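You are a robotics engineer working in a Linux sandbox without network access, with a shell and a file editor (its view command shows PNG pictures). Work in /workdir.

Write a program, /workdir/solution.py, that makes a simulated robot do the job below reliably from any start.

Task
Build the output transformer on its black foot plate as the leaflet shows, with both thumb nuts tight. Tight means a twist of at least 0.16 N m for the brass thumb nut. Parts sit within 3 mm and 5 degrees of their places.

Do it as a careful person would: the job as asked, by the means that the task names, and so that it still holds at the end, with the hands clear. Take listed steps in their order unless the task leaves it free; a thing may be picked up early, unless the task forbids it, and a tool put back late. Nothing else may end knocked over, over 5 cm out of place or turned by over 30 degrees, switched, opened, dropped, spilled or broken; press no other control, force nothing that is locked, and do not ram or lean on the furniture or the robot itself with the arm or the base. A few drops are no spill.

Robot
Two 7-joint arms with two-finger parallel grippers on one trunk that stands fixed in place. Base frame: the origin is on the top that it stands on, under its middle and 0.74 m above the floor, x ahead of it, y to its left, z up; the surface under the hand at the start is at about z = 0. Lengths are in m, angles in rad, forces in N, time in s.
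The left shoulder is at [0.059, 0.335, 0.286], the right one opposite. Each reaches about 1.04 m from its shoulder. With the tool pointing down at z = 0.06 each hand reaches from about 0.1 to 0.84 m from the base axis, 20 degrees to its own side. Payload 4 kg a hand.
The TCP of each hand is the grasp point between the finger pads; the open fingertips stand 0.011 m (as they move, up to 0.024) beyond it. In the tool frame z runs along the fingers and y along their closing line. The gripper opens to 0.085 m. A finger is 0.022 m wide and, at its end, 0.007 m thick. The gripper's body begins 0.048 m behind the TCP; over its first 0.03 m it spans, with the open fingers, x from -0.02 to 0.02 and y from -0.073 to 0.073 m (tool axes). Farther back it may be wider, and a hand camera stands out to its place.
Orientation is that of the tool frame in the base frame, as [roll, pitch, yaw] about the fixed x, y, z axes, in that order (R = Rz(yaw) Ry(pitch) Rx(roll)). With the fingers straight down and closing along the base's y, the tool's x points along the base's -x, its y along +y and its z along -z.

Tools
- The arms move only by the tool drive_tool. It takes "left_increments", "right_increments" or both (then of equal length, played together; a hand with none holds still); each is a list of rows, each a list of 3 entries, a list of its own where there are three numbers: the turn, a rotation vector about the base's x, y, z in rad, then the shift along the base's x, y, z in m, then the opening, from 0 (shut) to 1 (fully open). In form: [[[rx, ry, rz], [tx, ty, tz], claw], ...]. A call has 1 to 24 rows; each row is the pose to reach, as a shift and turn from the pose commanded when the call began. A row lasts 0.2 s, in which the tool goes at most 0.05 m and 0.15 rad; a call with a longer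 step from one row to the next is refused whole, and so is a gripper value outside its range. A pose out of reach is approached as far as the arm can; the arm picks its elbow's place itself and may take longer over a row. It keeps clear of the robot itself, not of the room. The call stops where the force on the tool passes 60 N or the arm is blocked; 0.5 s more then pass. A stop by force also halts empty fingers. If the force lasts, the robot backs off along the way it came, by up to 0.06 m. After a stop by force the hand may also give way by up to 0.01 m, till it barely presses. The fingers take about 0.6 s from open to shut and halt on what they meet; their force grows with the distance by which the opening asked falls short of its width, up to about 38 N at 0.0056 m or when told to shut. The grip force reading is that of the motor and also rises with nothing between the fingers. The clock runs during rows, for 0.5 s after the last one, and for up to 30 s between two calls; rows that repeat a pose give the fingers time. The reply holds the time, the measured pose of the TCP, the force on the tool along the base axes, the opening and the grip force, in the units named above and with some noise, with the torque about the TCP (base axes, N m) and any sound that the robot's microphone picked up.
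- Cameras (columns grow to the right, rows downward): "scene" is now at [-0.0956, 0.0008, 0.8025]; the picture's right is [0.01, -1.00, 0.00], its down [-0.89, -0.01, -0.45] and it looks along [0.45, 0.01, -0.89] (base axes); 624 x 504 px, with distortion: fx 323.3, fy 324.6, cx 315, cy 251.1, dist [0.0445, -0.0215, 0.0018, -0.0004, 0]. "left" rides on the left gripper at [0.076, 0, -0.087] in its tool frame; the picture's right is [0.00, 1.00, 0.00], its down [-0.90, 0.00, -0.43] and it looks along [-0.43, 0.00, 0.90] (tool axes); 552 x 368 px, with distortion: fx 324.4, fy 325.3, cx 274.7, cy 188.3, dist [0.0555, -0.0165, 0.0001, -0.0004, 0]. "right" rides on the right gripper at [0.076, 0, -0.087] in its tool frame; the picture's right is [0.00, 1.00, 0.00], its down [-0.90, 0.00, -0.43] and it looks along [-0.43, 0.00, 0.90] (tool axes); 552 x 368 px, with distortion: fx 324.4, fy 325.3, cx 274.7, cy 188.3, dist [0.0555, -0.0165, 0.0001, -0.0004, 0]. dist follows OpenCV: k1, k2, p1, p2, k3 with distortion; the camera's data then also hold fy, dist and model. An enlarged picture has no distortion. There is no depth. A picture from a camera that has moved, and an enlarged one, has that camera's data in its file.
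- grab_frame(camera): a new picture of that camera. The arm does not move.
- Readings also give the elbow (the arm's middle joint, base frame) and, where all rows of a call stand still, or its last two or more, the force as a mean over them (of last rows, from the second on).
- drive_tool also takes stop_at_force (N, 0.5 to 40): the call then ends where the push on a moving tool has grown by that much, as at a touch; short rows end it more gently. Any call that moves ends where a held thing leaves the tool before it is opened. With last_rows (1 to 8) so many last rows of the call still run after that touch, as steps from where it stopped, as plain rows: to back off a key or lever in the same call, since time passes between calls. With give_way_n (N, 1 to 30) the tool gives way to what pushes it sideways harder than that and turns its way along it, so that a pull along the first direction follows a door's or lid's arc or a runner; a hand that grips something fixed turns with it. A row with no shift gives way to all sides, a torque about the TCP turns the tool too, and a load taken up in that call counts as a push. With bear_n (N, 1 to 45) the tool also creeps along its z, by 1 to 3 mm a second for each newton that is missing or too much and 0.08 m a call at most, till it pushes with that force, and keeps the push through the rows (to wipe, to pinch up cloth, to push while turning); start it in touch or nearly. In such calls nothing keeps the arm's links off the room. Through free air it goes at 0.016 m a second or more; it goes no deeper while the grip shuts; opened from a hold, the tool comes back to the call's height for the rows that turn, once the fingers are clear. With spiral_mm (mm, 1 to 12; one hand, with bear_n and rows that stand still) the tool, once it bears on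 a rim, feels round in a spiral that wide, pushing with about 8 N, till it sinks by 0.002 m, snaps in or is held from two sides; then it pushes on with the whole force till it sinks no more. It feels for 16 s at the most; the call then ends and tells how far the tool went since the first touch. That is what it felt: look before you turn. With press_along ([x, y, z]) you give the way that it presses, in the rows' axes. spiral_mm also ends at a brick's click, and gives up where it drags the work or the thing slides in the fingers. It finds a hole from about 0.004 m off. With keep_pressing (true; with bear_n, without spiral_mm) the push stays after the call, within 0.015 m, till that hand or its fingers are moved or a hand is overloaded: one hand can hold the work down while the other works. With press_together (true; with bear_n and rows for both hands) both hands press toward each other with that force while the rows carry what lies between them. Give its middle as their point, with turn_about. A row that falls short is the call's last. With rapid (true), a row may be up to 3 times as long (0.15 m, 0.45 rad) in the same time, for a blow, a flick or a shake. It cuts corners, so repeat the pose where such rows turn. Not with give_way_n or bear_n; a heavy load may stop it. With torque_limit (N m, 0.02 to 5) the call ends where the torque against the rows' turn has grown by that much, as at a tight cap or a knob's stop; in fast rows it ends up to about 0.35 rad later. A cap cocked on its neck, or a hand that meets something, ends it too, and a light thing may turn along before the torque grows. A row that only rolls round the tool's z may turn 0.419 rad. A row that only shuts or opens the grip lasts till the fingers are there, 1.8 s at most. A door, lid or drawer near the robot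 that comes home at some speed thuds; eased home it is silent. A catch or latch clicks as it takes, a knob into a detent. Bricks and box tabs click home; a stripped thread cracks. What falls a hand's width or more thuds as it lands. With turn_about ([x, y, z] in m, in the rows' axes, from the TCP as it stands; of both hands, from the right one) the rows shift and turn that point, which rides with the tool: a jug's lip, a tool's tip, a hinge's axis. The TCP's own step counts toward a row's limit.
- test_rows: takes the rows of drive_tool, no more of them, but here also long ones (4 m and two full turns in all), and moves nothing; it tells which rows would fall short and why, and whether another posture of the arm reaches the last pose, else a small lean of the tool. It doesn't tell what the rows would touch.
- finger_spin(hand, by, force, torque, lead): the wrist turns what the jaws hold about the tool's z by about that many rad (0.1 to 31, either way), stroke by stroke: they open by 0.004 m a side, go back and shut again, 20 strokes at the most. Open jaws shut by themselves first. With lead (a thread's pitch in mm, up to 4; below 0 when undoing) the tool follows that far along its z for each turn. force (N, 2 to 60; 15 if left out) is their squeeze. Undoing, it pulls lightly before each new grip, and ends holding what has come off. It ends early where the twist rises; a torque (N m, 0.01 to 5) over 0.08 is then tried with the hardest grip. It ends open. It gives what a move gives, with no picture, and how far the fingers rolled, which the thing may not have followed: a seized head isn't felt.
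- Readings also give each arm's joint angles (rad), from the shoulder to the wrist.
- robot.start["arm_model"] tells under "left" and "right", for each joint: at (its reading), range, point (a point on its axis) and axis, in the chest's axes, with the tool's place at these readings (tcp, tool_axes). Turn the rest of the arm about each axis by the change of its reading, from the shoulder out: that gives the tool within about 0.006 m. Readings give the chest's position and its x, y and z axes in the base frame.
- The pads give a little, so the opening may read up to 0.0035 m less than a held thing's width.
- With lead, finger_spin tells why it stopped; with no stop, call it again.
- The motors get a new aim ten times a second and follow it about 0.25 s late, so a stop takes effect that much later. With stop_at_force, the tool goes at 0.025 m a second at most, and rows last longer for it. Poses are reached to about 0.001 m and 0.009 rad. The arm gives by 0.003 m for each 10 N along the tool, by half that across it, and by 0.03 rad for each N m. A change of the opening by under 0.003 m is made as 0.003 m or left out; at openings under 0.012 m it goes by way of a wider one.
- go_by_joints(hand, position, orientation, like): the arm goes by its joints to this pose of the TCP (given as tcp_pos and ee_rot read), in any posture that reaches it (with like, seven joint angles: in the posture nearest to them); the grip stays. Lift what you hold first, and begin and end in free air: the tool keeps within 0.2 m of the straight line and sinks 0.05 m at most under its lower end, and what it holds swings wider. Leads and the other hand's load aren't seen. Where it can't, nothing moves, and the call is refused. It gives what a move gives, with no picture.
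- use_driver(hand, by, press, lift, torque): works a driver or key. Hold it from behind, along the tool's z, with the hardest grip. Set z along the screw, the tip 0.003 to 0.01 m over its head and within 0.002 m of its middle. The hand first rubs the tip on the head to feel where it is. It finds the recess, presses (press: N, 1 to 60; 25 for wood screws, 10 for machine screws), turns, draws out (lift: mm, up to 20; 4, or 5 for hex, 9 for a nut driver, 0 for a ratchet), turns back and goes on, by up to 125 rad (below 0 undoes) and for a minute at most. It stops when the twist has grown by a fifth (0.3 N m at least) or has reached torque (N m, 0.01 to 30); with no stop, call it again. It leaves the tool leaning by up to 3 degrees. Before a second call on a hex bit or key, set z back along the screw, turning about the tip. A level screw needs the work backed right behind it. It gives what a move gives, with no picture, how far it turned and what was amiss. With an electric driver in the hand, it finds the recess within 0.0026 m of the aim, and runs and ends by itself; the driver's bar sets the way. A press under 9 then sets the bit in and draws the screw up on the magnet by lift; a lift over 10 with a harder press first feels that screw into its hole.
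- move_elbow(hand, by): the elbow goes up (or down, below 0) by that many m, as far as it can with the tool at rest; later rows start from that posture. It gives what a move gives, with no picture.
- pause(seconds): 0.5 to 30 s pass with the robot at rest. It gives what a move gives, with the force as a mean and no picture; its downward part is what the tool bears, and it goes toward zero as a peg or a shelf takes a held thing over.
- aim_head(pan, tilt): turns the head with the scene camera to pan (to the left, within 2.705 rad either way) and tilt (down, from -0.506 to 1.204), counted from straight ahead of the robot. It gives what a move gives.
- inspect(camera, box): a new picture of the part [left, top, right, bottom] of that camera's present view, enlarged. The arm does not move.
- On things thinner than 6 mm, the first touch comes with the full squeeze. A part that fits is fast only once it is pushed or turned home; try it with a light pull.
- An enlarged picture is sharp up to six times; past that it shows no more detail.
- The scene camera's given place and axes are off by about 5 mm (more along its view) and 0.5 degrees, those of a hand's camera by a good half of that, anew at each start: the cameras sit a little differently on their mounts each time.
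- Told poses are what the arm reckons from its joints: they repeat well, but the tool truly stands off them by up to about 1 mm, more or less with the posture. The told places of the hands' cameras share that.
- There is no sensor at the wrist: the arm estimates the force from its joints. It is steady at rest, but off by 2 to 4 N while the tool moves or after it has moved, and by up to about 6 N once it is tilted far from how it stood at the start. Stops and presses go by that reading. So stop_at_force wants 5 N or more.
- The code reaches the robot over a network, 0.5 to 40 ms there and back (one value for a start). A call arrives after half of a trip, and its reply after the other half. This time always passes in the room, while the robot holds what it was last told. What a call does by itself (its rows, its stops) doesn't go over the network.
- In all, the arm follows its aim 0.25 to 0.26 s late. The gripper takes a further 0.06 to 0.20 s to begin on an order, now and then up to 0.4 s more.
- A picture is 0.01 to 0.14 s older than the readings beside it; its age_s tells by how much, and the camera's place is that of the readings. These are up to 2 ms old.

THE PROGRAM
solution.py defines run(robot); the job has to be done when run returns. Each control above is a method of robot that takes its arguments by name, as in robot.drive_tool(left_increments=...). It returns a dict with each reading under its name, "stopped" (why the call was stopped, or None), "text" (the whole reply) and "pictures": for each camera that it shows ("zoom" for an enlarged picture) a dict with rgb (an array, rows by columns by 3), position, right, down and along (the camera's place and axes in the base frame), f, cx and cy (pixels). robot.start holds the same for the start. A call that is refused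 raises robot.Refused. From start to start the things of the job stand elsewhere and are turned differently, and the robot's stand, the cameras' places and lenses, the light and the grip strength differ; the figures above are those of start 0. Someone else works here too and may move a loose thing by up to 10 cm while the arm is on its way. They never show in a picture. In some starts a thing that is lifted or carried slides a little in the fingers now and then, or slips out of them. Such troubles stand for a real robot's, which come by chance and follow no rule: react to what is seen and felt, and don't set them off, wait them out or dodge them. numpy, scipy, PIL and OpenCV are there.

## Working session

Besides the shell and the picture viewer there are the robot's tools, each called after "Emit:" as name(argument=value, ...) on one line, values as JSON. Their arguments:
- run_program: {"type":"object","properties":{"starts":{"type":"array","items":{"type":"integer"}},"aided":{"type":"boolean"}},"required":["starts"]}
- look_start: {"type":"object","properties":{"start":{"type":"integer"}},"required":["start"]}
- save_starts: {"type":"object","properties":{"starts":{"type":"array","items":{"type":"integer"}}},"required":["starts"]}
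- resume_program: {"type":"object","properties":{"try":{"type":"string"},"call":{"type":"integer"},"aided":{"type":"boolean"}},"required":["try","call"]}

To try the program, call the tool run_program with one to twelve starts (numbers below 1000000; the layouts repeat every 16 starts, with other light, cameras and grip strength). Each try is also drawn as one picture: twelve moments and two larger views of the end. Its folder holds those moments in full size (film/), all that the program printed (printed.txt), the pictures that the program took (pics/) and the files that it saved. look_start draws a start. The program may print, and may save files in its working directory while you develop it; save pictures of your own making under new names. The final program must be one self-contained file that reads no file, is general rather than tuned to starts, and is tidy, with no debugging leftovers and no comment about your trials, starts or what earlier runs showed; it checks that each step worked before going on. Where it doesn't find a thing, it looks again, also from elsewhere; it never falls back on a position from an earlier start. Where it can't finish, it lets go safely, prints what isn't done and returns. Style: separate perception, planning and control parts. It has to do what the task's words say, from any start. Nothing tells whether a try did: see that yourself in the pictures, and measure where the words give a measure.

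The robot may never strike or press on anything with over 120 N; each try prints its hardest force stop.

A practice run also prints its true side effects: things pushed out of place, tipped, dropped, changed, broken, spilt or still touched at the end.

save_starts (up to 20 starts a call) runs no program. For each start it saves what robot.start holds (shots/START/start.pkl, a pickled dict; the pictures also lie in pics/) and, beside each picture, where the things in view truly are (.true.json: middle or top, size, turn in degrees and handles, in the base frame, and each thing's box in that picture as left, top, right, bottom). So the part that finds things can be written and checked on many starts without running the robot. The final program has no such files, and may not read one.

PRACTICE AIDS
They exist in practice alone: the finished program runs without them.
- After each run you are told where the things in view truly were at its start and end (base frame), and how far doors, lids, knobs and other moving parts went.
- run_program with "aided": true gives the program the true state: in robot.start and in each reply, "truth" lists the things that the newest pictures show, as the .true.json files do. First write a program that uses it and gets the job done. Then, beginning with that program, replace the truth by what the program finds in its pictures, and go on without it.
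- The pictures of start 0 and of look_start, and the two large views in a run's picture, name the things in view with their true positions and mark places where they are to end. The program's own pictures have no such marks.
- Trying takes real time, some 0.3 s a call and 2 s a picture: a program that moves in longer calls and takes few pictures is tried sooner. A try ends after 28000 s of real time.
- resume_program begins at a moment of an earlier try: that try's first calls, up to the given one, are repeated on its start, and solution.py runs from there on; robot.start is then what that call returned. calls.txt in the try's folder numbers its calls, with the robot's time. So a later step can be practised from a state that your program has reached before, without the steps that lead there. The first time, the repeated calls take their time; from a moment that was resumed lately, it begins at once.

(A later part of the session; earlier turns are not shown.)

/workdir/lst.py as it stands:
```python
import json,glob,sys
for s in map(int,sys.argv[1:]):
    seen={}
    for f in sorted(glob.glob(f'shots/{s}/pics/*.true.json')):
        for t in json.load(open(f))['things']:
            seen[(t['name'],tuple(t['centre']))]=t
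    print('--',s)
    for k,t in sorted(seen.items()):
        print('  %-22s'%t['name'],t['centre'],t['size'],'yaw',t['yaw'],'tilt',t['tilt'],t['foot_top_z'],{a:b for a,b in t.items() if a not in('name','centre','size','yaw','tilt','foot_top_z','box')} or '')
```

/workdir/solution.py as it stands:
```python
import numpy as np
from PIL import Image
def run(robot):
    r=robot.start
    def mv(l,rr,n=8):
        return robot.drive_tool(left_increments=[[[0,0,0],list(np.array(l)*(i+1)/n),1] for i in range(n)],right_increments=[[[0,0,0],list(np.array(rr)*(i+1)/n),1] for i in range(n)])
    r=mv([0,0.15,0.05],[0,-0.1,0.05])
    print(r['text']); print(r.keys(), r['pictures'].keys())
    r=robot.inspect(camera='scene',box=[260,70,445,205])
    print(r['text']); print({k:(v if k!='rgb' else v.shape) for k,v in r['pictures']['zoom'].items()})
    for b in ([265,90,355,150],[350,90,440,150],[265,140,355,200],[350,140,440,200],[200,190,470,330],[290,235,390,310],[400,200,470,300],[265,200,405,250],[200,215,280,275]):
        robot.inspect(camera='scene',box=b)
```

Emit:
run_program(starts=[0], aided=true)

```text
start 0: the program ran to its end; ended at 2 s after 11 calls; force stops 0; side effects: none; picture: runs/003_start0/film.png
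truly, at the start (base frame, m): three-legged core middle [0.301, 0.184, 0.037], turned 155.0 degrees; insulating washer middle [0.225, -0.317, 0.024], turned -90.0 degrees; red coil middle [0.531, 0.235, 0.006], turned -120.0 degrees; insulating washer middle [0.31, -0.317, 0.024], turned -90.0 degrees; yellow coil middle [0.054, 0.202, 0.006], turned 60.0 degrees; insulating washer middle [0.395, -0.317, 0.024], turned -90.0 degrees; red coil middle [0.317, 0.263, 0.013], turned 103.0 degrees; core bar middle [0.162, -0.055, 0.014], turned 52.0 degrees; steel clamp middle [0.385, 0.035, 0.022], turned -90.0 degrees; ceramic spacer middle [0.336, 0.036, 0.017], turned -176.0 degrees; ceramic spacer middle [0.263, 0.045, 0.017], turned 64.0 degrees; brown terminal board middle [0.385, -0.145, 0.028], turned -90.0 degrees; brass thumb nut middle [0.154, -0.154, 0.007], turned 141.0 degrees; brass thumb nut middle [0.337, -0.173, 0.016], turned -123.0 degrees; transformer leaflet middle [0.581, -0.075, 0.133], turned -92.0 degrees; bulged capacitor middle [0.2, 0.36, 0.035], turned -90.0 degrees
truly, at the end (base frame, m): three-legged core middle [0.301, 0.184, 0.037], turned 155.0 degrees; insulating washer middle [0.225, -0.317, 0.024], turned -90.0 degrees; red coil middle [0.531, 0.235, 0.006], turned -120.0 degrees; insulating washer middle [0.31, -0.317, 0.024], turned -90.0 degrees; yellow coil middle [0.054, 0.202, 0.006], turned 60.0 degrees; insulating washer middle [0.395, -0.317, 0.024], turned -90.0 degrees; red coil middle [0.317, 0.263, 0.013], turned 103.0 degrees; core bar middle [0.162, -0.055, 0.014], turned 52.0 degrees; steel clamp middle [0.385, 0.035, 0.022], turned -90.0 degrees; ceramic spacer middle [0.336, 0.036, 0.017], turned -176.0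 degrees; ceramic spacer middle [0.263, 0.045, 0.017], turned 64.0 degrees; brown terminal board middle [0.385, -0.145, 0.028], turned -90.0 degrees; brass thumb nut middle [0.154, -0.154, 0.007], turned 141.0 degrees; brass thumb nut middle [0.337, -0.173, 0.016], turned -123.0 degrees; steel thumb nut middle [0.195, 0.483, 0.119], turned -90.0 degrees; power supply leaflet middle [0.528, 0.545, 0.133], turned -90.0 degrees
t: 2.2
left_tcp_pos: [0.4216, 0.3333, 0.3497]
left_ee_rot: [-3.14, 0.003, -3.141]
left_ft_force: [-1.5, -2.0, -0.9]
left_moment: [0.34, -0.3, -0.13]
left_grip_width: 0.0853
left_gripper_force: 0.1
left_joint angles: [-0.485, 0.152, -0.555, 1.581, 0.079, 1.428, 3.067]
left_elbow: [0.1108, 0.364, 0.7019]
right_tcp_pos: [0.4714, -0.3705, 0.3534]
right_ee_rot: [3.138, 0.002, -3.14]
right_ft_force: [0.3, 0.7, 0.0]
right_moment: [0.06, 0.07, -0.08]
right_grip_width: 0.0853
right_gripper_force: 0.0
right_joint angles: [-0.908, 0.621, -1.487, 1.403, 0.62, 1.655, 2.646]
right_elbow: [0.1992, -0.5261, 0.632]
left joints allow a turn about the tool's z of: [0.0, -6.109]
right joints allow a turn about the tool's z of: [6.283, -0.698]
chest position: [0.0, 0.0, 0.2859]
chest axes: [[1.0, 0.0, 0.0], [0.0, 1.0, 0.0], [0.0, 0.0, 1.0]]
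head pan, tilt: [0.012, 1.105]
dict_keys(['stopped', 'text', 't', 'left_tcp_pos', 'left_ee_rot', 'left_ft_force', 'left_moment', 'left_grip_width', 'left_gripper_force', 'left_joint angles', 'left_elbow', 'right_tcp_pos', 'right_ee_rot', 'right_ft_force', 'right_moment', 'right_grip_width', 'right_gripper_force', 'right_joint angles', 'right_elbow', "left joints allow a turn about the tool's z of", "right joints allow a turn about the tool's z of", 'chest position', 'chest axes', 'head pan, tilt', 'truth', 'pictures']) dict_keys([])
3.39 times; it has an f, cx and cy of its own
{'position': array([-9.560e-02,  8.000e-04,  8.025e-01]), 'right': array([ 0.0125, -0.9999,  0.    ]), 'down': array([-0.8933, -0.0112, -0.4492]), 'along': array([ 0.4492,  0.0056, -0.8934]), 'f': 1095.7, 'cx': 186.0, 'cy': 631.9, 'age_s': 0.093, 'rgb': (503, 624, 3)}
```

```bash
cd /workdir; ls -R runs/003_start0 | head -80; sed -i "s/t\['size'\],'yaw',t\['yaw'\],'tilt',t\['tilt'\],t\['foot_top_z'\]/t.get('size'),'yaw',t.get('yaw'),'tilt',t.get('tilt'),t.get('foot_top_z')/" lst.py; python3 lst.py 12 13 14 15 | grep -v -e washer; cat runs/003_start0/calls.txt
```

```text
runs/003_start0:
calls.txt
film
film.png
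pics
printed.txt
solution.py

runs/003_start0/film:
00_0s.png
01_0s.png
02_0s.png
03_0s.png
04_0s.png
05_0s.png
06_2s.png
07_2s.png
08_2s.png
09_2s.png
10_2s.png
11_2s.png

runs/003_start0/pics:
000_left.json
000_left.png
000_right.json
000_right.png
000_scene.json
000_scene.png
002_zoom.json
002_zoom.png
003_zoom.json
003_zoom.png
004_zoom.json
004_zoom.png
005_zoom.json
005_zoom.png
006_zoom.json
006_zoom.png
007_zoom.json
007_zoom.png
008_zoom.json
008_zoom.png
009_zoom.json
009_zoom.png
010_zoom.json
010_zoom.png
011_zoom.json
011_zoom.png
-- 12
  brass thumb nut        [0.179, 0.294, 0.016] [0.024, 0.024, 0.014] yaw -9.0 tilt 0 [0.009, 0.023] 
  brass thumb nut        [0.465, 0.074, 0.007] [0.024, 0.024, 0.014] yaw -5.0 tilt 0 [0.0, 0.014] 
  brown terminal board   [0.385, 0.105, 0.028] [0.14, 0.036, 0.01] yaw -90.0 tilt 0 [0.023, 0.033] 
  ceramic spacer         [0.337, 0.006, 0.017] [0.014, 0.014, 0.016] yaw 162.0 tilt 0 [0.009, 0.025] 
  ceramic spacer         [0.392, -0.007, 0.017] [0.014, 0.014, 0.016] yaw -155.0 tilt 0 [0.009, 0.025] 
  core bar               [0.3, 0.355, 0.016] [0.084, 0.024, 0.014] yaw -90.0 tilt 0 [0.009, 0.023] 
  red coil               [0.421, 0.403, 0.015] [0.054, 0.048, 0.011] yaw -96.0 tilt 0 [0.009, 0.02] 
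  red coil               [0.467, 0.505, 0.011] [0.054, 0.048, 0.011] yaw -20.0 tilt 10 [0.0, 0.023] 
  steel clamp            [0.385, 0.285, 0.022] [0.14, 0.034, 0.01] yaw -90.0 tilt 0 [0.017, 0.027] 
  three-legged core      [0.208, 0.37, 0.037] [0.084, 0.024, 0.056] yaw 89.0 tilt 0 [0.009, 0.065] 
  transformer kit board  [0.31, 0.195, 0.012] [0.62, 0.28, 0.023] yaw -90.0 tilt 0 [0.0, 0.023] 
  transformer leaflet    [0.585, 0.195, 0.133] [0.42, 0.193, 0.265] yaw -90.0 tilt 0 [0.0, 0.265] 
  yellow coil            [0.348, 0.527, 0.011] [0.054, 0.048, 0.011] yaw 34.0 tilt 9 [0.0, 0.022] 
-- 13
  black foot plate       [0.3, -0.005, 0.063] [0.15, 0.07, 0.109] yaw -90.0 tilt 0 [0.009, 0.118] 
  brass thumb nut        [0.18, -0.225, 0.007] [0.024, 0.024, 0.014] yaw 84.0 tilt 0 [0.0, 0.014] 
  brass thumb nut        [0.23, -0.178, 0.016] [0.024, 0.024, 0.014] yaw -156.0 tilt 0 [0.009, 0.023] 
  brown terminal board   [0.435, -0.095, 0.028] [0.14, 0.036, 0.01] yaw -90.0 tilt 0 [0.023, 0.033] 
  ceramic spacer         [0.176, 0.122, 0.008] [0.014, 0.014, 0.016] yaw -14.0 tilt 0 [0.0, 0.016] 
  ceramic spacer         [0.331, -0.355, 0.008] [0.014, 0.014, 0.016] yaw -91.0 tilt 0 [0.0, 0.016] 
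  core bar               [0.208, -0.061, 0.013] [0.084, 0.024, 0.014] yaw 118.0 tilt 12 [0.0, 0.027] 
  red coil               [0.355, 0.318, 0.012] [0.054, 0.048, 0.011] yaw -165.0 tilt 12 [0.0, 0.024] 
  red coil               [0.527, 0.318, 0.006] [0.054, 0.048, 0.011] yaw 12.0 tilt 0 [0.0, 0.011] 
  steel clamp            [0.435, 0.085, 0.022] [0.14, 0.034, 0.01] yaw -90.0 tilt 0 [0.017, 0.027] 
  three-legged core      [0.324, 0.177, 0.037] [0.084, 0.024, 0.056] yaw 100.0 tilt 0 [0.009, 0.065] 
  yellow coil            [0.155, 0.241, 0.006] [0.054, 0.048, 0.011] yaw 124.0 tilt 0 [0.0, 0.011] 
  yellow duster          [0.295, -0.456, 0.018] None yaw None tilt None None {'corners': [[0.182, -0.469, 0.012], [0.383, -0.507, 0.012], [0.374, -0.389, 0.015], [0.188, -0.382, 0.002]], 'top_z': 0.065, 'own_corners': [[0.342, -0.43, 0.001], [0.383, -0.507, 0.012], [0.207, -0.463, 0.001], [0.188, -0.382, 0.002]], 'lies_open': 0.24}
-- 14
  brass thumb nut        [0.232, -0.051, 0.016] [0.024, 0.024, 0.014] yaw 103.0 tilt 0 [0.009, 0.023] 
  brass thumb nut        [0.508, -0.199, 0.011] [0.024, 0.024, 0.014] yaw -20.0 tilt 55 [-0.005, 0.027] 
  brown terminal board   [0.435, -0.095, 0.028] [0.14, 0.036, 0.01] yaw -90.0 tilt 0 [0.023, 0.033] 
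  ceramic spacer         [0.223, -0.142, 0.017] [0.014, 0.014, 0.016] yaw 144.0 tilt 0 [0.009, 0.025] 
  ceramic spacer         [0.512, -0.144, 0.008] [0.014, 0.014, 0.016] yaw -101.0 tilt 0 [0.0, 0.016] 
  core bar               [0.195, 0.111, 0.012] [0.084, 0.024, 0.014] yaw -54.0 tilt 9 [0.0, 0.024] 
  red coil               [0.412, 0.351, 0.006] [0.054, 0.048, 0.011] yaw -22.0 tilt 0 [0.0, 0.011] 
  red coil               [0.42, 0.235, 0.015] [0.054, 0.048, 0.011] yaw -22.0 tilt 0 [0.009, 0.02] 
  steel clamp            [0.435, 0.085, 0.022] [0.14, 0.034, 0.01] yaw -90.0 tilt 0 [0.017, 0.027] 
  three-legged core      [0.578, 0.283, 0.028] [0.084, 0.024, 0.056] yaw -86.0 tilt 0 [0.0, 0.056] 
  transformer kit board  [0.36, -0.005, 0.012] [0.62, 0.28, 0.023] yaw -90.0 tilt 0 [0.0, 0.023] 
  transformer leaflet    [0.635, -0.005, 0.133] [0.42, 0.193, 0.265] yaw -90.0 tilt 0 [0.0, 0.265] 
  yellow coil            [0.082, 0.177, 0.006] [0.054, 0.048, 0.011] yaw 138.0 tilt 0 [0.0, 0.011] 
-- 15
  brass thumb nut        [0.323, -0.202, 0.007] [0.024, 0.024, 0.014] yaw -9.0 tilt 0 [0.0, 0.014] 
  brass thumb nut        [0.361, 0.218, 0.016] [0.024, 0.024, 0.014] yaw 96.0 tilt 0 [0.009, 0.023] 
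  brown terminal board   [0.435, 0.055, 0.028] [0.14, 0.036, 0.01] yaw -90.0 tilt 0 [0.023, 0.033] 
  ceramic spacer         [0.252, 0.248, 0.017] [0.014, 0.014, 0.016] yaw 71.0 tilt 0 [0.009, 0.025] 
  ceramic spacer         [0.34, -0.061, 0.017] [0.014, 0.014, 0.016] yaw 124.0 tilt 0 [0.009, 0.025] 
  core bar               [0.372, 0.5, 0.007] [0.084, 0.024, 0.014] yaw -56.0 tilt 0 [0.0, 0.014] 
  red coil               [0.328, 0.333, 0.015] [0.054, 0.048, 0.011] yaw -174.0 tilt 0 [0.009, 0.02] 
  red coil               [0.547, 0.48, 0.006] [0.054, 0.048, 0.011] yaw 146.0 tilt 0 [0.0, 0.011] 
  steel clamp            [0.435, 0.235, 0.022] [0.14, 0.034, 0.01] yaw -90.0 tilt 0 [0.017, 0.027] 
  three-legged core      [0.247, 0.311, 0.037] [0.084, 0.024, 0.056] yaw 58.0 tilt 0 [0.009, 0.065] 
  transformer leaflet    [0.626, 0.162, 0.133] [0.42, 0.193, 0.265] yaw -91.0 tilt 0 [0.0, 0.265] 
  yellow coil            [0.268, 0.423, 0.015] [0.054, 0.048, 0.011] yaw 165.0 tilt 0 [0.009, 0.02] 
  yellow duster          [0.295, -0.306, 0.018] None yaw None tilt None None {'corners': [[0.182, -0.319, 0.012], [0.383, -0.357, 0.012], [0.374, -0.239, 0.015], [0.188, -0.233, 0.002]], 'top_z': 0.065, 'own_corners': [[0.342, -0.28, 0.001], [0.383, -0.357, 0.012], [0.207, -0.313, 0.001], [0.188, -0.233, 0.002]], 'lies_open': 0.24}
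1 2.2 s drive_tool
2 2.2 s inspect
3 2.2 s inspect
4 2.2 s inspect
5 2.3 s inspect
6 2.3 s inspect
7 2.3 s inspect
8 2.4 s inspect
9 2.4 s inspect
10 2.5 s inspect
11 2.5 s inspect
```

View /workdir/runs/003_start0/film.png

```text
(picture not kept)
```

```bash
cd /workdir; cat > mont.py <<'E'
import sys
from PIL import Image, ImageDraw
out=sys.argv[1]; cols=int(sys.argv[2]); fs=sys.argv[3:]
ims=[Image.open(f).convert('RGB') for f in fs]
w=max(i.width for i in ims);h=max(i.height for i in ims)
rows=(len(ims)+cols-1)//cols
M=Image.new('RGB',(w*cols,h*rows))
for k,i in enumerate(ims):
    ImageDraw.Draw(i).text((2,2),'/'.join(fs[k].split('/')[-3::2]),fill=(255,0,255))
    M.paste(i,((k%cols)*w,(k//cols)*h))
M.save(out)
E
cd runs/003_start0/pics; python3 ../../../mont.py /tmp/a.png 2 003_zoom.png 004_zoom.png 005_zoom.png 006_zoom.png;  python3 ../../../mont.py /tmp/b.png 2 007_zoom.png 008_zoom.png 009_zoom.png 010_zoom.png 011_zoom.png 002_zoom.png
```

```text
(no output)
```

View /tmp/a.png

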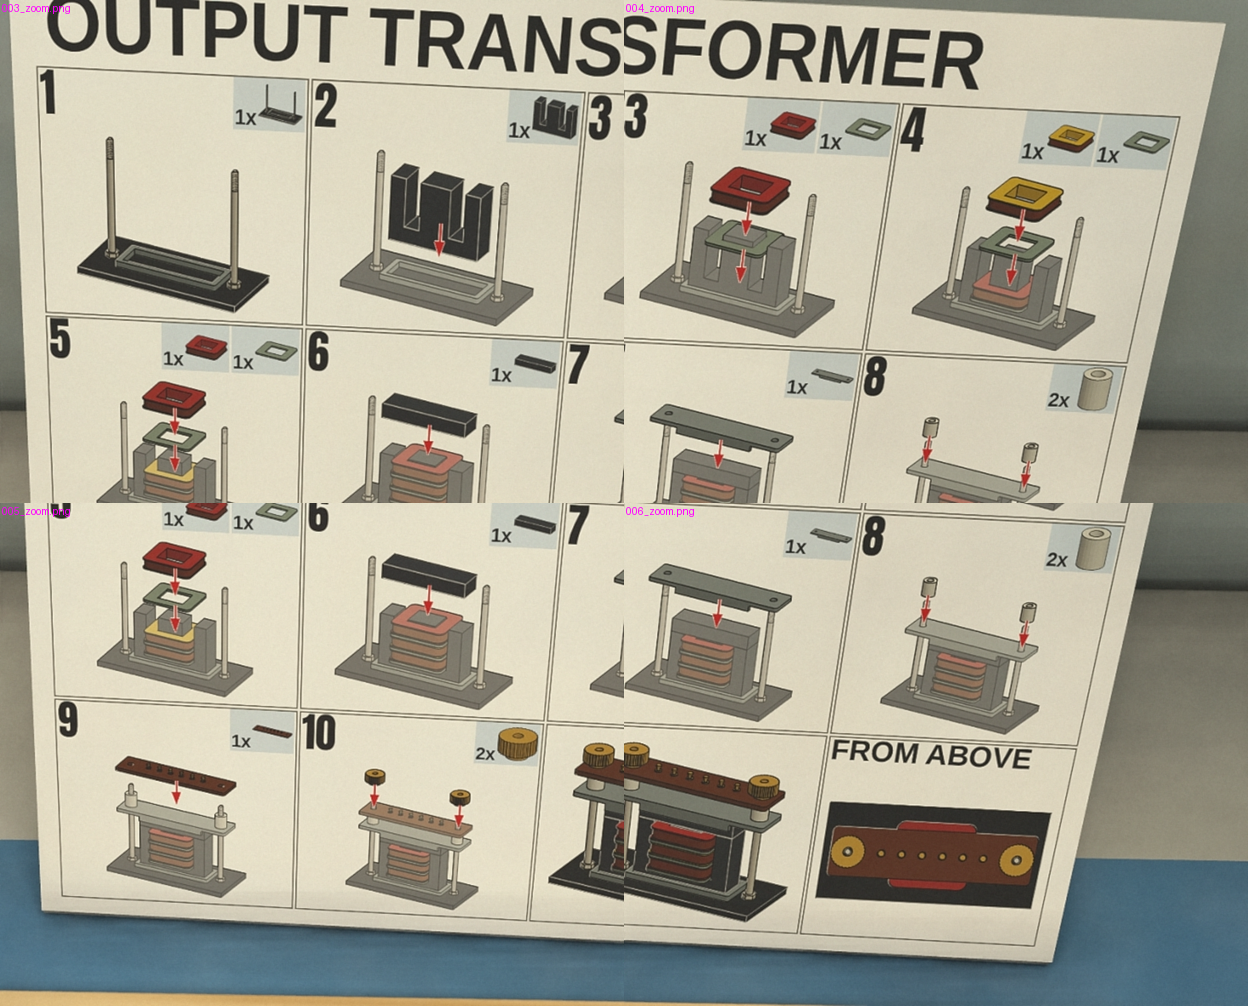

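View /tmp/b.png

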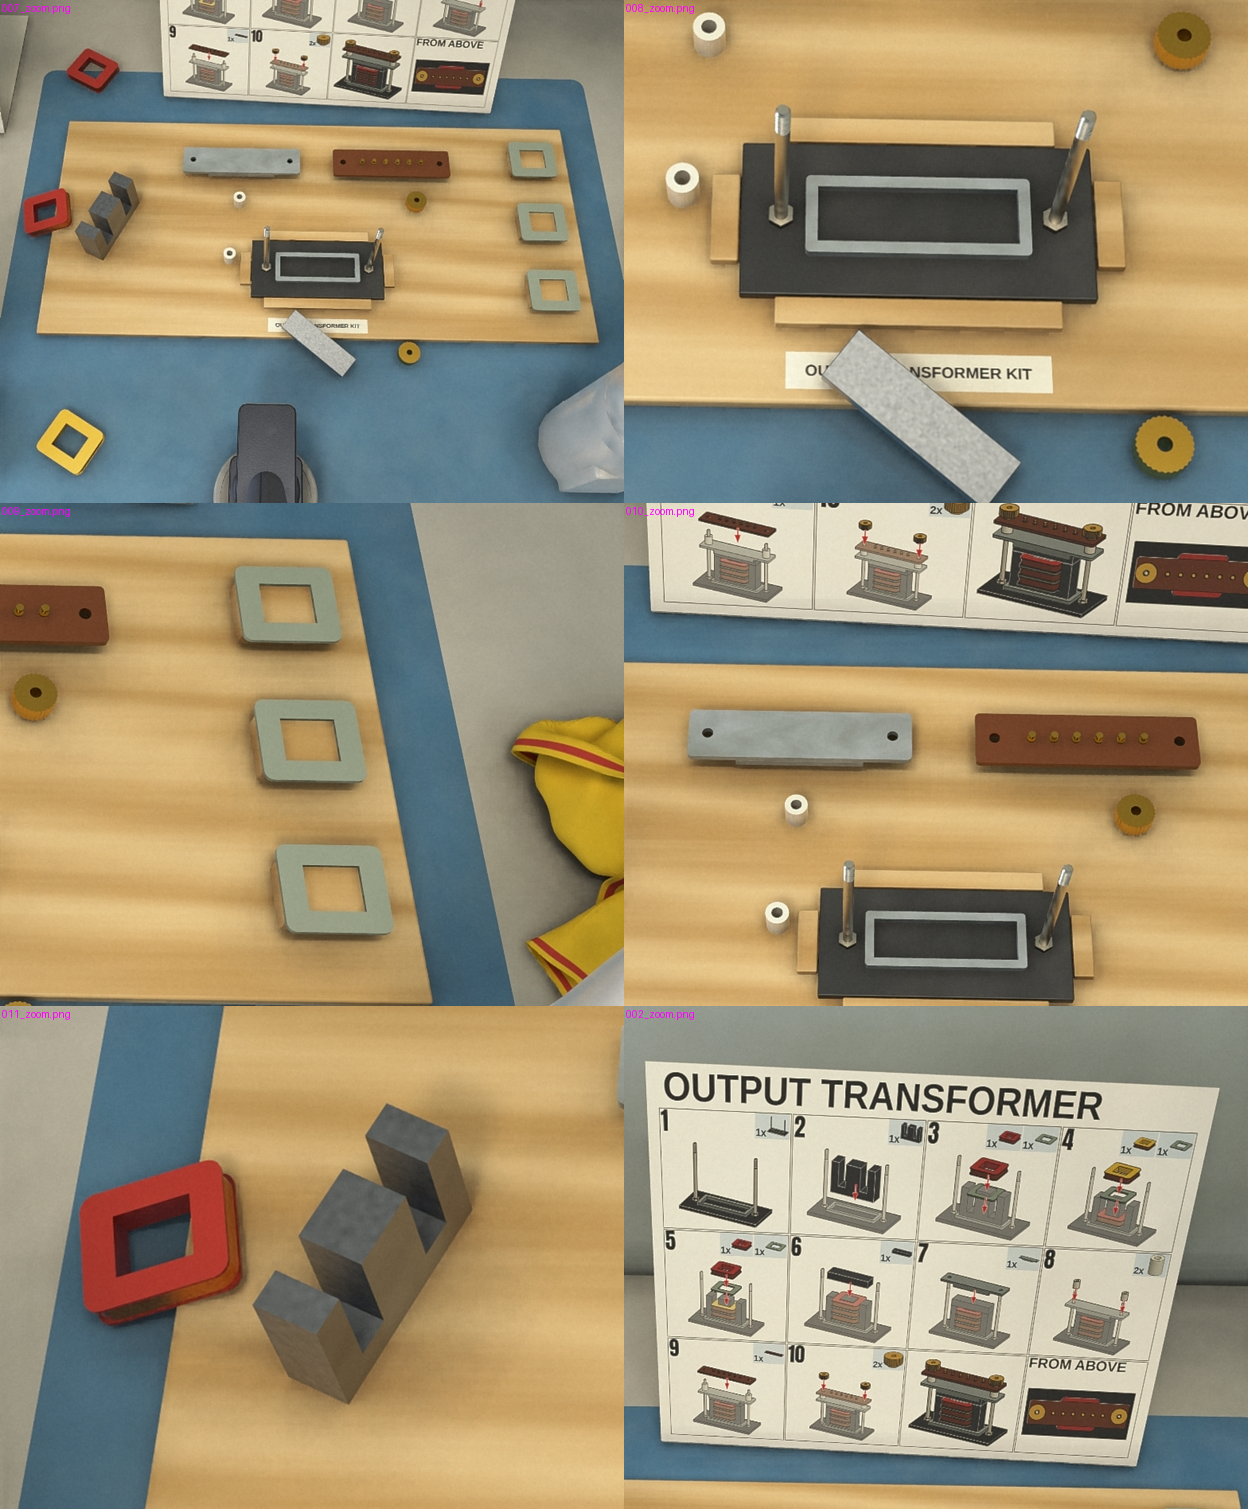

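```bash
cd /workdir; python3 - <<'E'
from PIL import Image, ImageDraw
M=Image.new('RGB',(4*468,4*300))
for s in range(16):
    import pickle
    d=pickle.load(open(f'shots/{s}/start.pkl','rb'))
    i=Image.fromarray(d['pictures']['scene']['rgb']).crop((0,40,624,440)).resize((468,300),Image.LANCZOS)
    ImageDraw.Draw(i).text((2,2),str(s),fill=(255,0,255))
    M.paste(i,((s%4)*468,(s//4)*300))
    p=d['pictures']
    print(s,d['left_tcp_pos'],d['right_tcp_pos'],d['head pan, tilt'],p['scene']['f'],p['left']['f'],p['right']['f'],p['left']['rgb'].shape,p['scene']['rgb'].shape,d['left_joint angles'],d['right_joint angles'])
M.save('/tmp/a.png')
E
```

```text
0 [0.4219, 0.1831, 0.2991] [0.4716, -0.2699, 0.3035] [0.012, 1.105] 323.3 324.4 324.4 (368, 552, 3) (504, 624, 3) [-0.127, 0.274, -0.663, 1.627, 0.175, 1.299, 2.578] [-0.663, 0.632, -1.407, 1.531, 0.623, 1.506, 2.393]
1 [0.4501, 0.093, 0.2644] [0.3703, -0.2721, 0.3284] [0.079, 1.112] 288.0 324.4 324.4 (368, 552, 3) (504, 624, 3) [0.223, 0.433, -0.48, 1.499, 0.206, 1.26, 2.412] [2.07, -0.56, 1.267, 1.796, 0.532, 1.536, 2.267]
2 [0.4655, 0.2809, 0.3367] [0.3709, -0.0594, 0.332] [0.302, 1.201] 270.9 324.4 324.4 (368, 552, 3) (504, 624, 3) [-0.632, 0.44, -1.147, 1.468, 0.4, 1.489, 2.628] [0.55, 0.257, -0.215, 1.487, 0.054, 1.405, 2.375]
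3 [0.473, 0.4884, 0.3488] [0.3769, 0.0016, 0.2785] [0.304, 1.059] 323.9 324.4 324.4 (368, 552, 3) (504, 624, 3) [0.056, 0.337, 0.623, 1.365, -0.194, 1.499, -2.588] [0.798, 0.382, -0.012, 1.473, 0.007, 1.285, 2.33]
4 [0.4319, 0.3305, 0.356] [0.3748, -0.0324, 0.3468] [0.295, 1.201] 291.5 324.4 324.4 (368, 552, 3) (504, 624, 3) [2.194, -0.805, 1.21, 1.573, 0.773, 1.826, 2.26] [0.742, 0.291, -0.017, 1.384, 0.005, 1.466, 2.382]
5 [0.4318, 0.1578, 0.336] [0.4194, -0.1903, 0.3281] [0.016, 1.157] 295.1 324.4 324.4 (368, 552, 3) (504, 624, 3) [-0.07, 0.309, -0.693, 1.471, 0.197, 1.433, 2.515] [-0.276, 0.279, -0.845, 1.564, 0.209, 1.393, 2.552]
6 [0.4112, 0.2058, 0.2825] [0.473, -0.2679, 0.324] [0.216, 1.005] 324.6 324.4 324.4 (368, 552, 3) (504, 624, 3) [-0.208, 0.248, -0.681, 1.717, 0.164, 1.236, 2.627] [-0.644, 0.581, -1.356, 1.471, 0.567, 1.536, 2.449]
7 [0.4037, 0.4797, 0.3536] [0.3752, 0.0256, 0.3183] [0.326, 1.094] 283.2 324.4 324.4 (368, 552, 3) (504, 624, 3) [-0.143, 0.148, 0.323, 1.552, -0.047, 1.452, -2.676] [0.853, 0.4, 0.019, 1.316, -0.007, 1.426, 2.307]
8 [0.4151, 0.6277, 0.2684] [0.3698, 0.0703, 0.3568] [0.534, 1.052] 295.7 324.4 324.4 (368, 552, 3) (504, 624, 3) [-0.517, 0.401, 0.271, 1.487, -0.11, 1.267, -2.342] [0.92, 0.473, 0.017, 1.077, -0.007, 1.592, 2.238]
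9 [0.4196, 0.6245, 0.2771] [0.3743, 0.0347, 0.2591] [0.55, 1.075] 271.4 324.4 324.4 (368, 552, 3) (504, 624, 3) [-0.586, 0.396, 0.152, 1.457, -0.059, 1.292, -2.4] [0.853, 0.449, -0.005, 1.435, 0.002, 1.258, 2.285]
10 [0.4146, 0.5548, 0.326] [0.3747, 0.0329, 0.3453] [0.665, 1.023] 276.3 324.4 324.4 (368, 552, 3) (504, 624, 3) [-0.187, 0.278, 0.517, 1.499, -0.138, 1.4, -2.433] [0.846, 0.408, -0.012, 1.218, 0.005, 1.517, 2.281]
11 [0.4259, 0.1739, 0.3293] [0.4817, -0.2529, 0.2864] [-0.239, 1.159] 250.6 324.4 324.4 (368, 552, 3) (504, 624, 3) [-0.03, 0.26, -0.562, 1.529, 0.14, 1.395, 2.599] [-0.555, 0.576, -1.216, 1.531, 0.545, 1.414, 2.449]
12 [0.444, 0.4838, 0.3429] [0.3742, 0.0357, 0.3446] [0.518, 1.093] 290.3 324.4 324.4 (368, 552, 3) (504, 624, 3) [0.396, 0.36, 1.127, 1.489, -0.326, 1.494, -2.41] [0.913, 0.41, 0.089, 1.216, -0.037, 1.517, 2.313]
13 [0.3688, 0.0735, 0.3462] [0.5291, -0.3499, 0.2574] [0.009, 1.112] 310.3 324.4 324.4 (368, 552, 3) (504, 624, 3) [0.442, 0.234, -0.323, 1.478, 0.073, 1.442, 2.375] [0.571, 0.553, 1.005, 1.508, -0.473, 1.342, -2.663]
14 [0.4049, 0.2178, 0.3065] [0.4333, -0.1545, 0.2608] [0.073, 1.063] 288.2 324.4 324.4 (368, 552, 3) (504, 624, 3) [-0.6, 0.356, -1.229, 1.679, 0.344, 1.351, 2.456] [-0.031, 0.363, -0.646, 1.648, 0.23, 1.208, 2.477]
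15 [0.4153, 0.351, 0.3356] [0.4415, -0.1277, 0.3279] [0.11, 1.119] 291.1 324.4 324.4 (368, 552, 3) (504, 624, 3) [1.974, -0.583, 1.403, 1.676, 0.574, 1.573, 2.539] [0.005, 0.375, -0.709, 1.421, 0.243, 1.436, 2.428]
```

View /tmp/a.png

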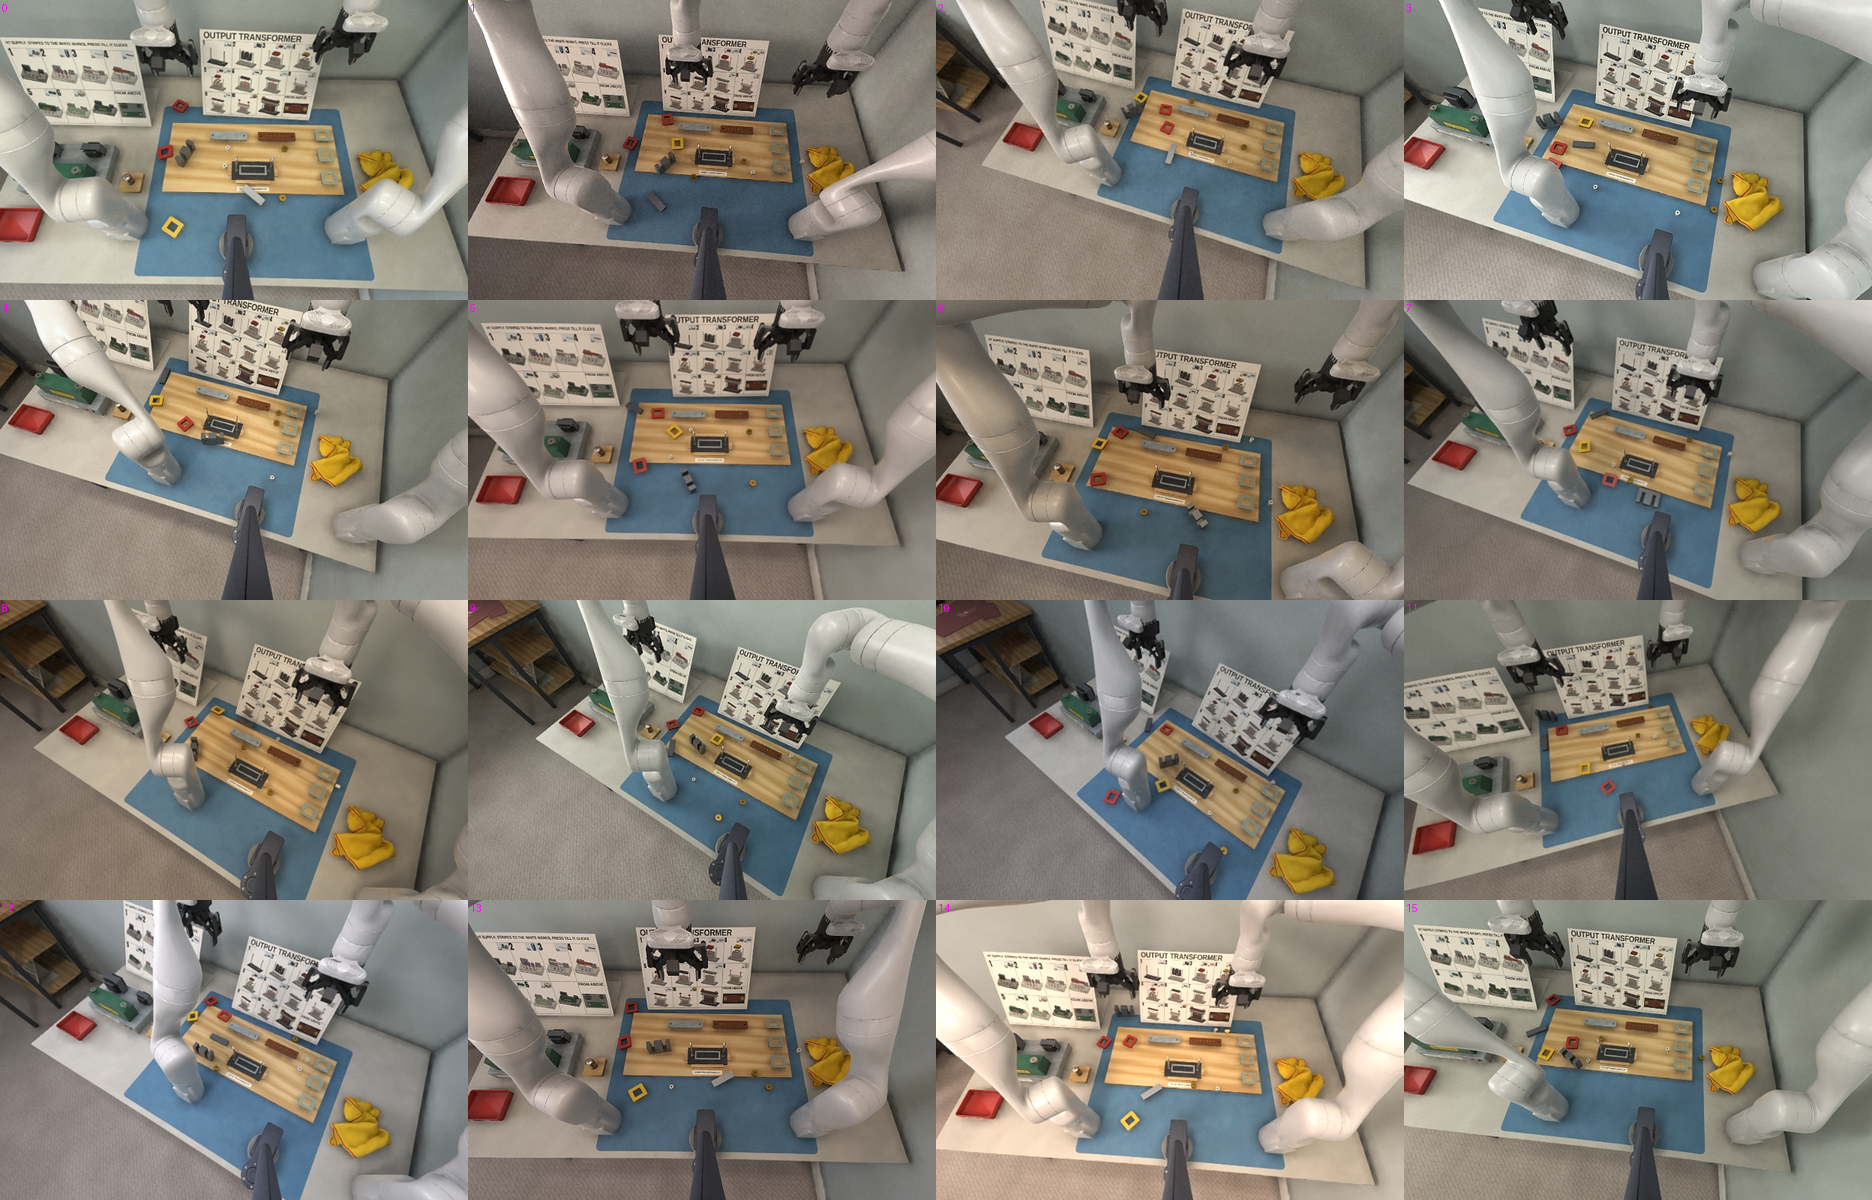

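```bash
mkdir -p /workdir/dev; cd /workdir
cat > dev/base0.py <<'E'
import numpy as np, pickle, time, os
from scipy.spatial.transform import Rotation as Rot
def Rz(a): return Rot.from_rotvec([0,0,a]).as_matrix()
DOWN=np.diag([-1.,1,-1])
def down(yaw,tilt=0): return Rz(yaw)@DOWN@Rot.from_rotvec([0,tilt,0]).as_matrix()
class A:
    def __init__(s,robot,h):
        s.r=robot;s.h=h;s.last=robot.start;s.p,s.R=s.pose();s.o=1.
    def pose(s):
        return np.array(s.last[s.h+'_tcp_pos']),Rot.from_euler('xyz',s.last[s.h+'_ee_rot']).as_matrix()
    def go(s,p,R=None,o=None,v=0.04,w=0.14,**k):
        p=np.array(p,float); R=s.R if R is None else R; o=s.o if o is None else o
        while True:
            d=p-s.p; rv=Rot.from_matrix(R@s.R.T).as_rotvec()
            n=max(1,int(np.ceil(max(np.linalg.norm(d)/v,np.linalg.norm(rv)/w))))
            m=min(n,24)
            rows=[[list(rv*(i+1)/n),list(d*(i+1)/n),o] for i in range(m)]
            s.last=s.r.drive_tool(**{s.h+'_increments':rows},**k)
            s.p=s.p+d*m/n; s.R=Rot.from_rotvec(rv*m/n).as_matrix()@s.R; s.o=o
            mp,mR=s.pose()
            print(s.h,'t',s.last['t'],'to',s.p.round(4),'err mm',((mp-s.p)*1e3).round(1),'rot',(Rot.from_matrix(mR@s.R.T).as_rotvec()*1e3).round(0),'F',s.last[s.h+'_ft_force'],'w',s.last[s.h+'_grip_width'],s.last[s.h+'_gripper_force'],'q',s.last[s.h+'_joint angles'],s.last['stopped'] or '')
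            if s.last['stopped']:
                s.p,s.R=mp,mR; return s.last
            if m==n: return s.last
LOG=[]
def shot(robot,cam,box=None,tag=''):
    r=robot.grab_frame(camera=cam) if box is None else robot.inspect(camera=cam,box=[int(b) for b in box])
    p=r['pictures'][cam if box is None else 'zoom']
    LOG.append(dict(tag=tag,cam=cam,pic=p,r={k:v for k,v in r.items() if k!='pictures'}))
    return p
def box_at(p,X,z=3):
    d=np.array(X)-p['position']; u=p['cx']+p['f']*(d@p['right'])/(d@p['along']); v=p['cy']+p['f']*(d@p['down'])/(d@p['along'])
    H,W=p['rgb'].shape[:2]; w,h=W/z,H/z
    l=np.clip(u-w/2,0,W-w);t=np.clip(v-h/2,0,H-h)
    return [l,t,l+w,t+h]
def save(n='log.pkl'): pickle.dump(LOG,open(n,'wb'))
E
cat dev/base0.py > solution.py; cat >> solution.py <<'E'
def run(robot):
    print(os.getcwd(), os.path.exists('/workdir/dev'), os.cpu_count())
    t=time.time(); a=np.random.rand(1000,1000); a@a; print('mm',time.time()-t)
    L=A(robot,'left');R=A(robot,'right')
    L.go([0.35,0.35,0.3])
    R.go([0.35,-0.1,0.28])
    F=np.array([0.25,-0.055,0.015])
    def look(a,X,yaw,dist,zooms,tag,tilt=0):
        Rt=down(yaw,tilt); cam=np.array([.076,0,-.087]); al=np.array([-.43,0,.9]); 
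        ray=Rot.from_rotvec([0,0.12,0]).as_matrix()@al
        p=np.array(X)-Rt@(cam+dist*ray)
        a.go([a.p[0],a.p[1],max(a.p[2],p[2],0.16)]); a.go([p[0],p[1],max(p[2],0.16)],Rt); a.go(p)
        q=shot(robot,a.h,tag=tag)
        for (Y,z) in zooms: shot(robot,a.h,box_at(q,Y,z),tag)
    for yaw,tilt in ((0,0),(1.57,0),(-1.57,0),(0,-0.4),(0,0.4)):
        look(R,F,yaw,0.27,[(F+[0,0,0.02],2)],'foot',tilt)
    look(R,[0.31,-0.317,0.025],0,0.17,[([0.31,-0.317,0.025],2.5)],'washer')
    look(R,[0.31,-0.317,0.025],1.57,0.17,[([0.31,-0.317,0.025],2.5)],'washer')
    look(R,[0.385,-0.145,0.025],0,0.19,[([0.385,-0.145,0.025],1.8)],'board')
    look(R,[0.337,-0.173,0.02],0,0.17,[([0.337,-0.173,0.02],5)],'nut')
    look(R,[0.385,0.035,0.025],0,0.19,[([0.385,0.035,0.025],1.8)],'clamp')
    look(R,[0.336,0.036,0.02],0,0.17,[([0.336,0.036,0.02],5)],'spacer')
    R.go([0.336,0.036,0.25]);R.go([0.35,-0.25,0.25],down(1.57))
    look(L,[0.301,0.184,0.04],1.13,0.2,[([0.301,0.184,0.04],2)],'core')
    look(L,[0.301,0.184,0.04],0,0.2,[([0.301,0.184,0.04],2)],'core')
    look(L,[0.531,0.235,0.01],0,0.17,[([0.531,0.235,0.01],2.5)],'coil')
    L.go([0.45,0.2,0.3]);L.go([0.35,0.2,0.3])
    # look at the right hand with the left camera
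    L.go([0.35,0.05,0.25],down(-1.57,-1.1))
    q=shot(robot,'left',tag='hand')
    R.go([0.35,-0.25,0.2],down(0))
    q=shot(robot,'left',tag='hand')
    R.go([0.35,-0.25,0.2],down(-1.57))
    q=shot(robot,'left',tag='hand')
    save()
E
```

```text
(no output)
```

Emit:
run_program(starts=[0], aided=true)

```text
start 0: the program ran to its end; ended at 81 s after 82 calls; force stops 0; side effects: none; picture: runs/004_start0/film.png
truly, at the start (base frame, m): three-legged core middle [0.301, 0.184, 0.037], turned 155.0 degrees; insulating washer middle [0.225, -0.317, 0.024], turned -90.0 degrees; red coil middle [0.531, 0.235, 0.006], turned -120.0 degrees; insulating washer middle [0.31, -0.317, 0.024], turned -90.0 degrees; yellow coil middle [0.054, 0.202, 0.006], turned 60.0 degrees; insulating washer middle [0.395, -0.317, 0.024], turned -90.0 degrees; red coil middle [0.317, 0.263, 0.013], turned 103.0 degrees; core bar middle [0.162, -0.055, 0.014], turned 52.0 degrees; steel clamp middle [0.385, 0.035, 0.022], turned -90.0 degrees; ceramic spacer middle [0.336, 0.036, 0.017], turned -176.0 degrees; ceramic spacer middle [0.263, 0.045, 0.017], turned 64.0 degrees; brown terminal board middle [0.385, -0.145, 0.028], turned -90.0 degrees; brass thumb nut middle [0.154, -0.154, 0.007], turned 141.0 degrees; brass thumb nut middle [0.337, -0.173, 0.016], turned -123.0 degrees; transformer leaflet middle [0.581, -0.075, 0.133], turned -92.0 degrees; bulged capacitor middle [0.2, 0.36, 0.035], turned -90.0 degrees
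truly, at the end (base frame, m): three-legged core middle [0.301, 0.184, 0.037], turned 155.0 degrees; insulating washer middle [0.225, -0.317, 0.024], turned -90.0 degrees; red coil middle [0.531, 0.235, 0.006], turned -120.0 degrees; insulating washer middle [0.31, -0.317, 0.024], turned -90.0 degrees; yellow coil middle [0.054, 0.202, 0.006], turned 60.0 degrees; insulating washer middle [0.395, -0.317, 0.024], turned -90.0 degrees; red coil middle [0.317, 0.263, 0.013], turned 103.0 degrees; core bar middle [0.162, -0.055, 0.014], turned 52.0 degrees; steel clamp middle [0.385, 0.035, 0.022], turned -90.0 degrees; ceramic spacer middle [0.336, 0.036, 0.017], turned -176.0 degrees; ceramic spacer middle [0.263, 0.045, 0.017], turned 64.0 degrees; brown terminal board middle [0.385, -0.145, 0.028], turned -90.0 degrees; brass thumb nut middle [0.154, -0.154, 0.007], turned 141.0 degrees; brass thumb nut middle [0.337, -0.173, 0.016], turned -123.0 degrees; transformer kit board middle [0.31, -0.055, 0.012], turned -90.0 degrees; black foot plate middle [0.25, -0.055, 0.063], turned -90.0 degrees
1.415, 1.511, 0.812, 1.496, 1.513] 
right t 55.6 to [ 0.35 -0.25  0.25] err mm [-0.4 -0.5 -0.7] rot [-2. -4. -3.] F [1.0, 0.2, 0.4] w 0.0853 0.1 q [-0.546, 1.175, -2.169, 1.984, 0.939, 1.901, 3.04] 
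left t 56.3 to [0.35 0.35 0.3 ] err mm [0.2 0.1 0.2] rot [0. 0. 0.] F [-1.7, -0.2, -0.1] w 0.0853 0.1 q [-1.515, 0.138, -1.559, 1.878, 0.145, 1.264, 3.056] 
left t 59.0 to [0.3062 0.195  0.16  ] err mm [-0.5  0.1  0. ] rot [ 1. -2. -0.] F [-1.9, -0.1, 1.6] w 0.0853 0.2 q [-0.155, 0.239, -0.766, 2.22, 0.243, 0.761, 1.239] 
left t 59.7 to [0.3062 0.195  0.142 ] err mm [ 0.1 -0.5 -0.1] rot [-1. -1. -2.] F [-0.6, -1.4, 1.5] w 0.0853 0.1 q [-0.113, 0.286, -0.735, 2.248, 0.298, 0.698, 1.182] 
left t 60.5 to [0.3062 0.195  0.16  ] err mm [-0.3 -0.3  0.2] rot [-1. -6. -2.] F [-0.4, 0.6, 0.2] w 0.0853 0.0 q [-0.157, 0.237, -0.768, 2.22, 0.243, 0.759, 1.241] 
left t 62.8 to [0.3132 0.184  0.16  ] err mm [ 0.5 -0.1  0.6] rot [ 0. -0. -4.] F [-1.5, -0.1, 0.1] w 0.0853 0.1 q [-0.319, 0.361, -1.051, 2.176, 0.429, 0.827, 2.143] 
left t 63.5 to [0.3132 0.184  0.142 ] err mm [-0.5 -0.5  0.5] rot [-0.  2.  0.] F [-0.2, -0.3, 1.5] w 0.0853 0.0 q [-0.264, 0.4, -0.998, 2.21, 0.487, 0.771, 2.082] 
left t 64.3 to [0.3132 0.184  0.16  ] err mm [-0.4 -0.3  0.2] rot [-0. -0.  0.] F [-1.7, 0.3, -2.1] w 0.0853 0.1 q [-0.319, 0.36, -1.051, 2.182, 0.431, 0.822, 2.136] 
left t 66.2 to [0.5527 0.235  0.16  ] err mm [ 0.7  0.1 -0.2] rot [-2.  5.  1.] F [-3.7, -2.0, 0.0] w 0.0853 0.1 q [-0.298, 0.766, -0.866, 1.506, 0.611, 1.161, 2.463] 
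left t 67.1 to [0.5527 0.235  0.0837] err mm [-0.2 -0.5  0.1] rot [ 2.  3. -0.] F [-1.9, -1.5, 0.8] w 0.0853 0.1 q [-0.264, 0.862, -0.789, 1.595, 0.702, 0.99, 2.388] 
left t 69.2 to [0.45 0.2  0.3 ] err mm [ 0.1 -0.1  0.5] rot [ 0. -2. -1.] F [-2.3, -0.8, 0.0] w 0.0853 0.0 q [-0.382, 0.435, -1.04, 1.553, 0.38, 1.372, 2.447] 
left t 70.4 to [0.35 0.2  0.3 ] err mm [-0.3 -0.4 -0.2] rot [ 2. -4. -1.] F [-1.2, -0.1, 2.0] w 0.0853 0.0 q [-0.625, 0.159, -1.18, 1.817, 0.157, 1.265, 2.543] 
left t 75.5 to [0.35 0.05 0.25] err mm [0.2 0.  0. ] rot [-1.  0. -5.] F [-4.1, 0.7, 0.0] w 0.0853 0.1 q [-0.675, 1.682, -2.096, 2.297, 1.384, 0.937, 3.047] 
right t 78.5 to [ 0.35 -0.25  0.2 ] err mm [-0.1 -0.2  0.2] rot [-2. -2. -6.] F [0.4, 0.3, -1.3] w 0.0853 0.2 q [-0.726, 0.902, -1.798, 2.082, 0.885, 1.424, 1.754] 
right t 81.4 to [ 0.35 -0.25  0.2 ] err mm [-0.1 -0.5  0.2] rot [-4.  1. -3.] F [0.9, 0.1, -0.4] w 0.0853 0.0 q [-0.787, 0.511, -1.454, 2.079, 0.586, 1.08, 0.614]
```

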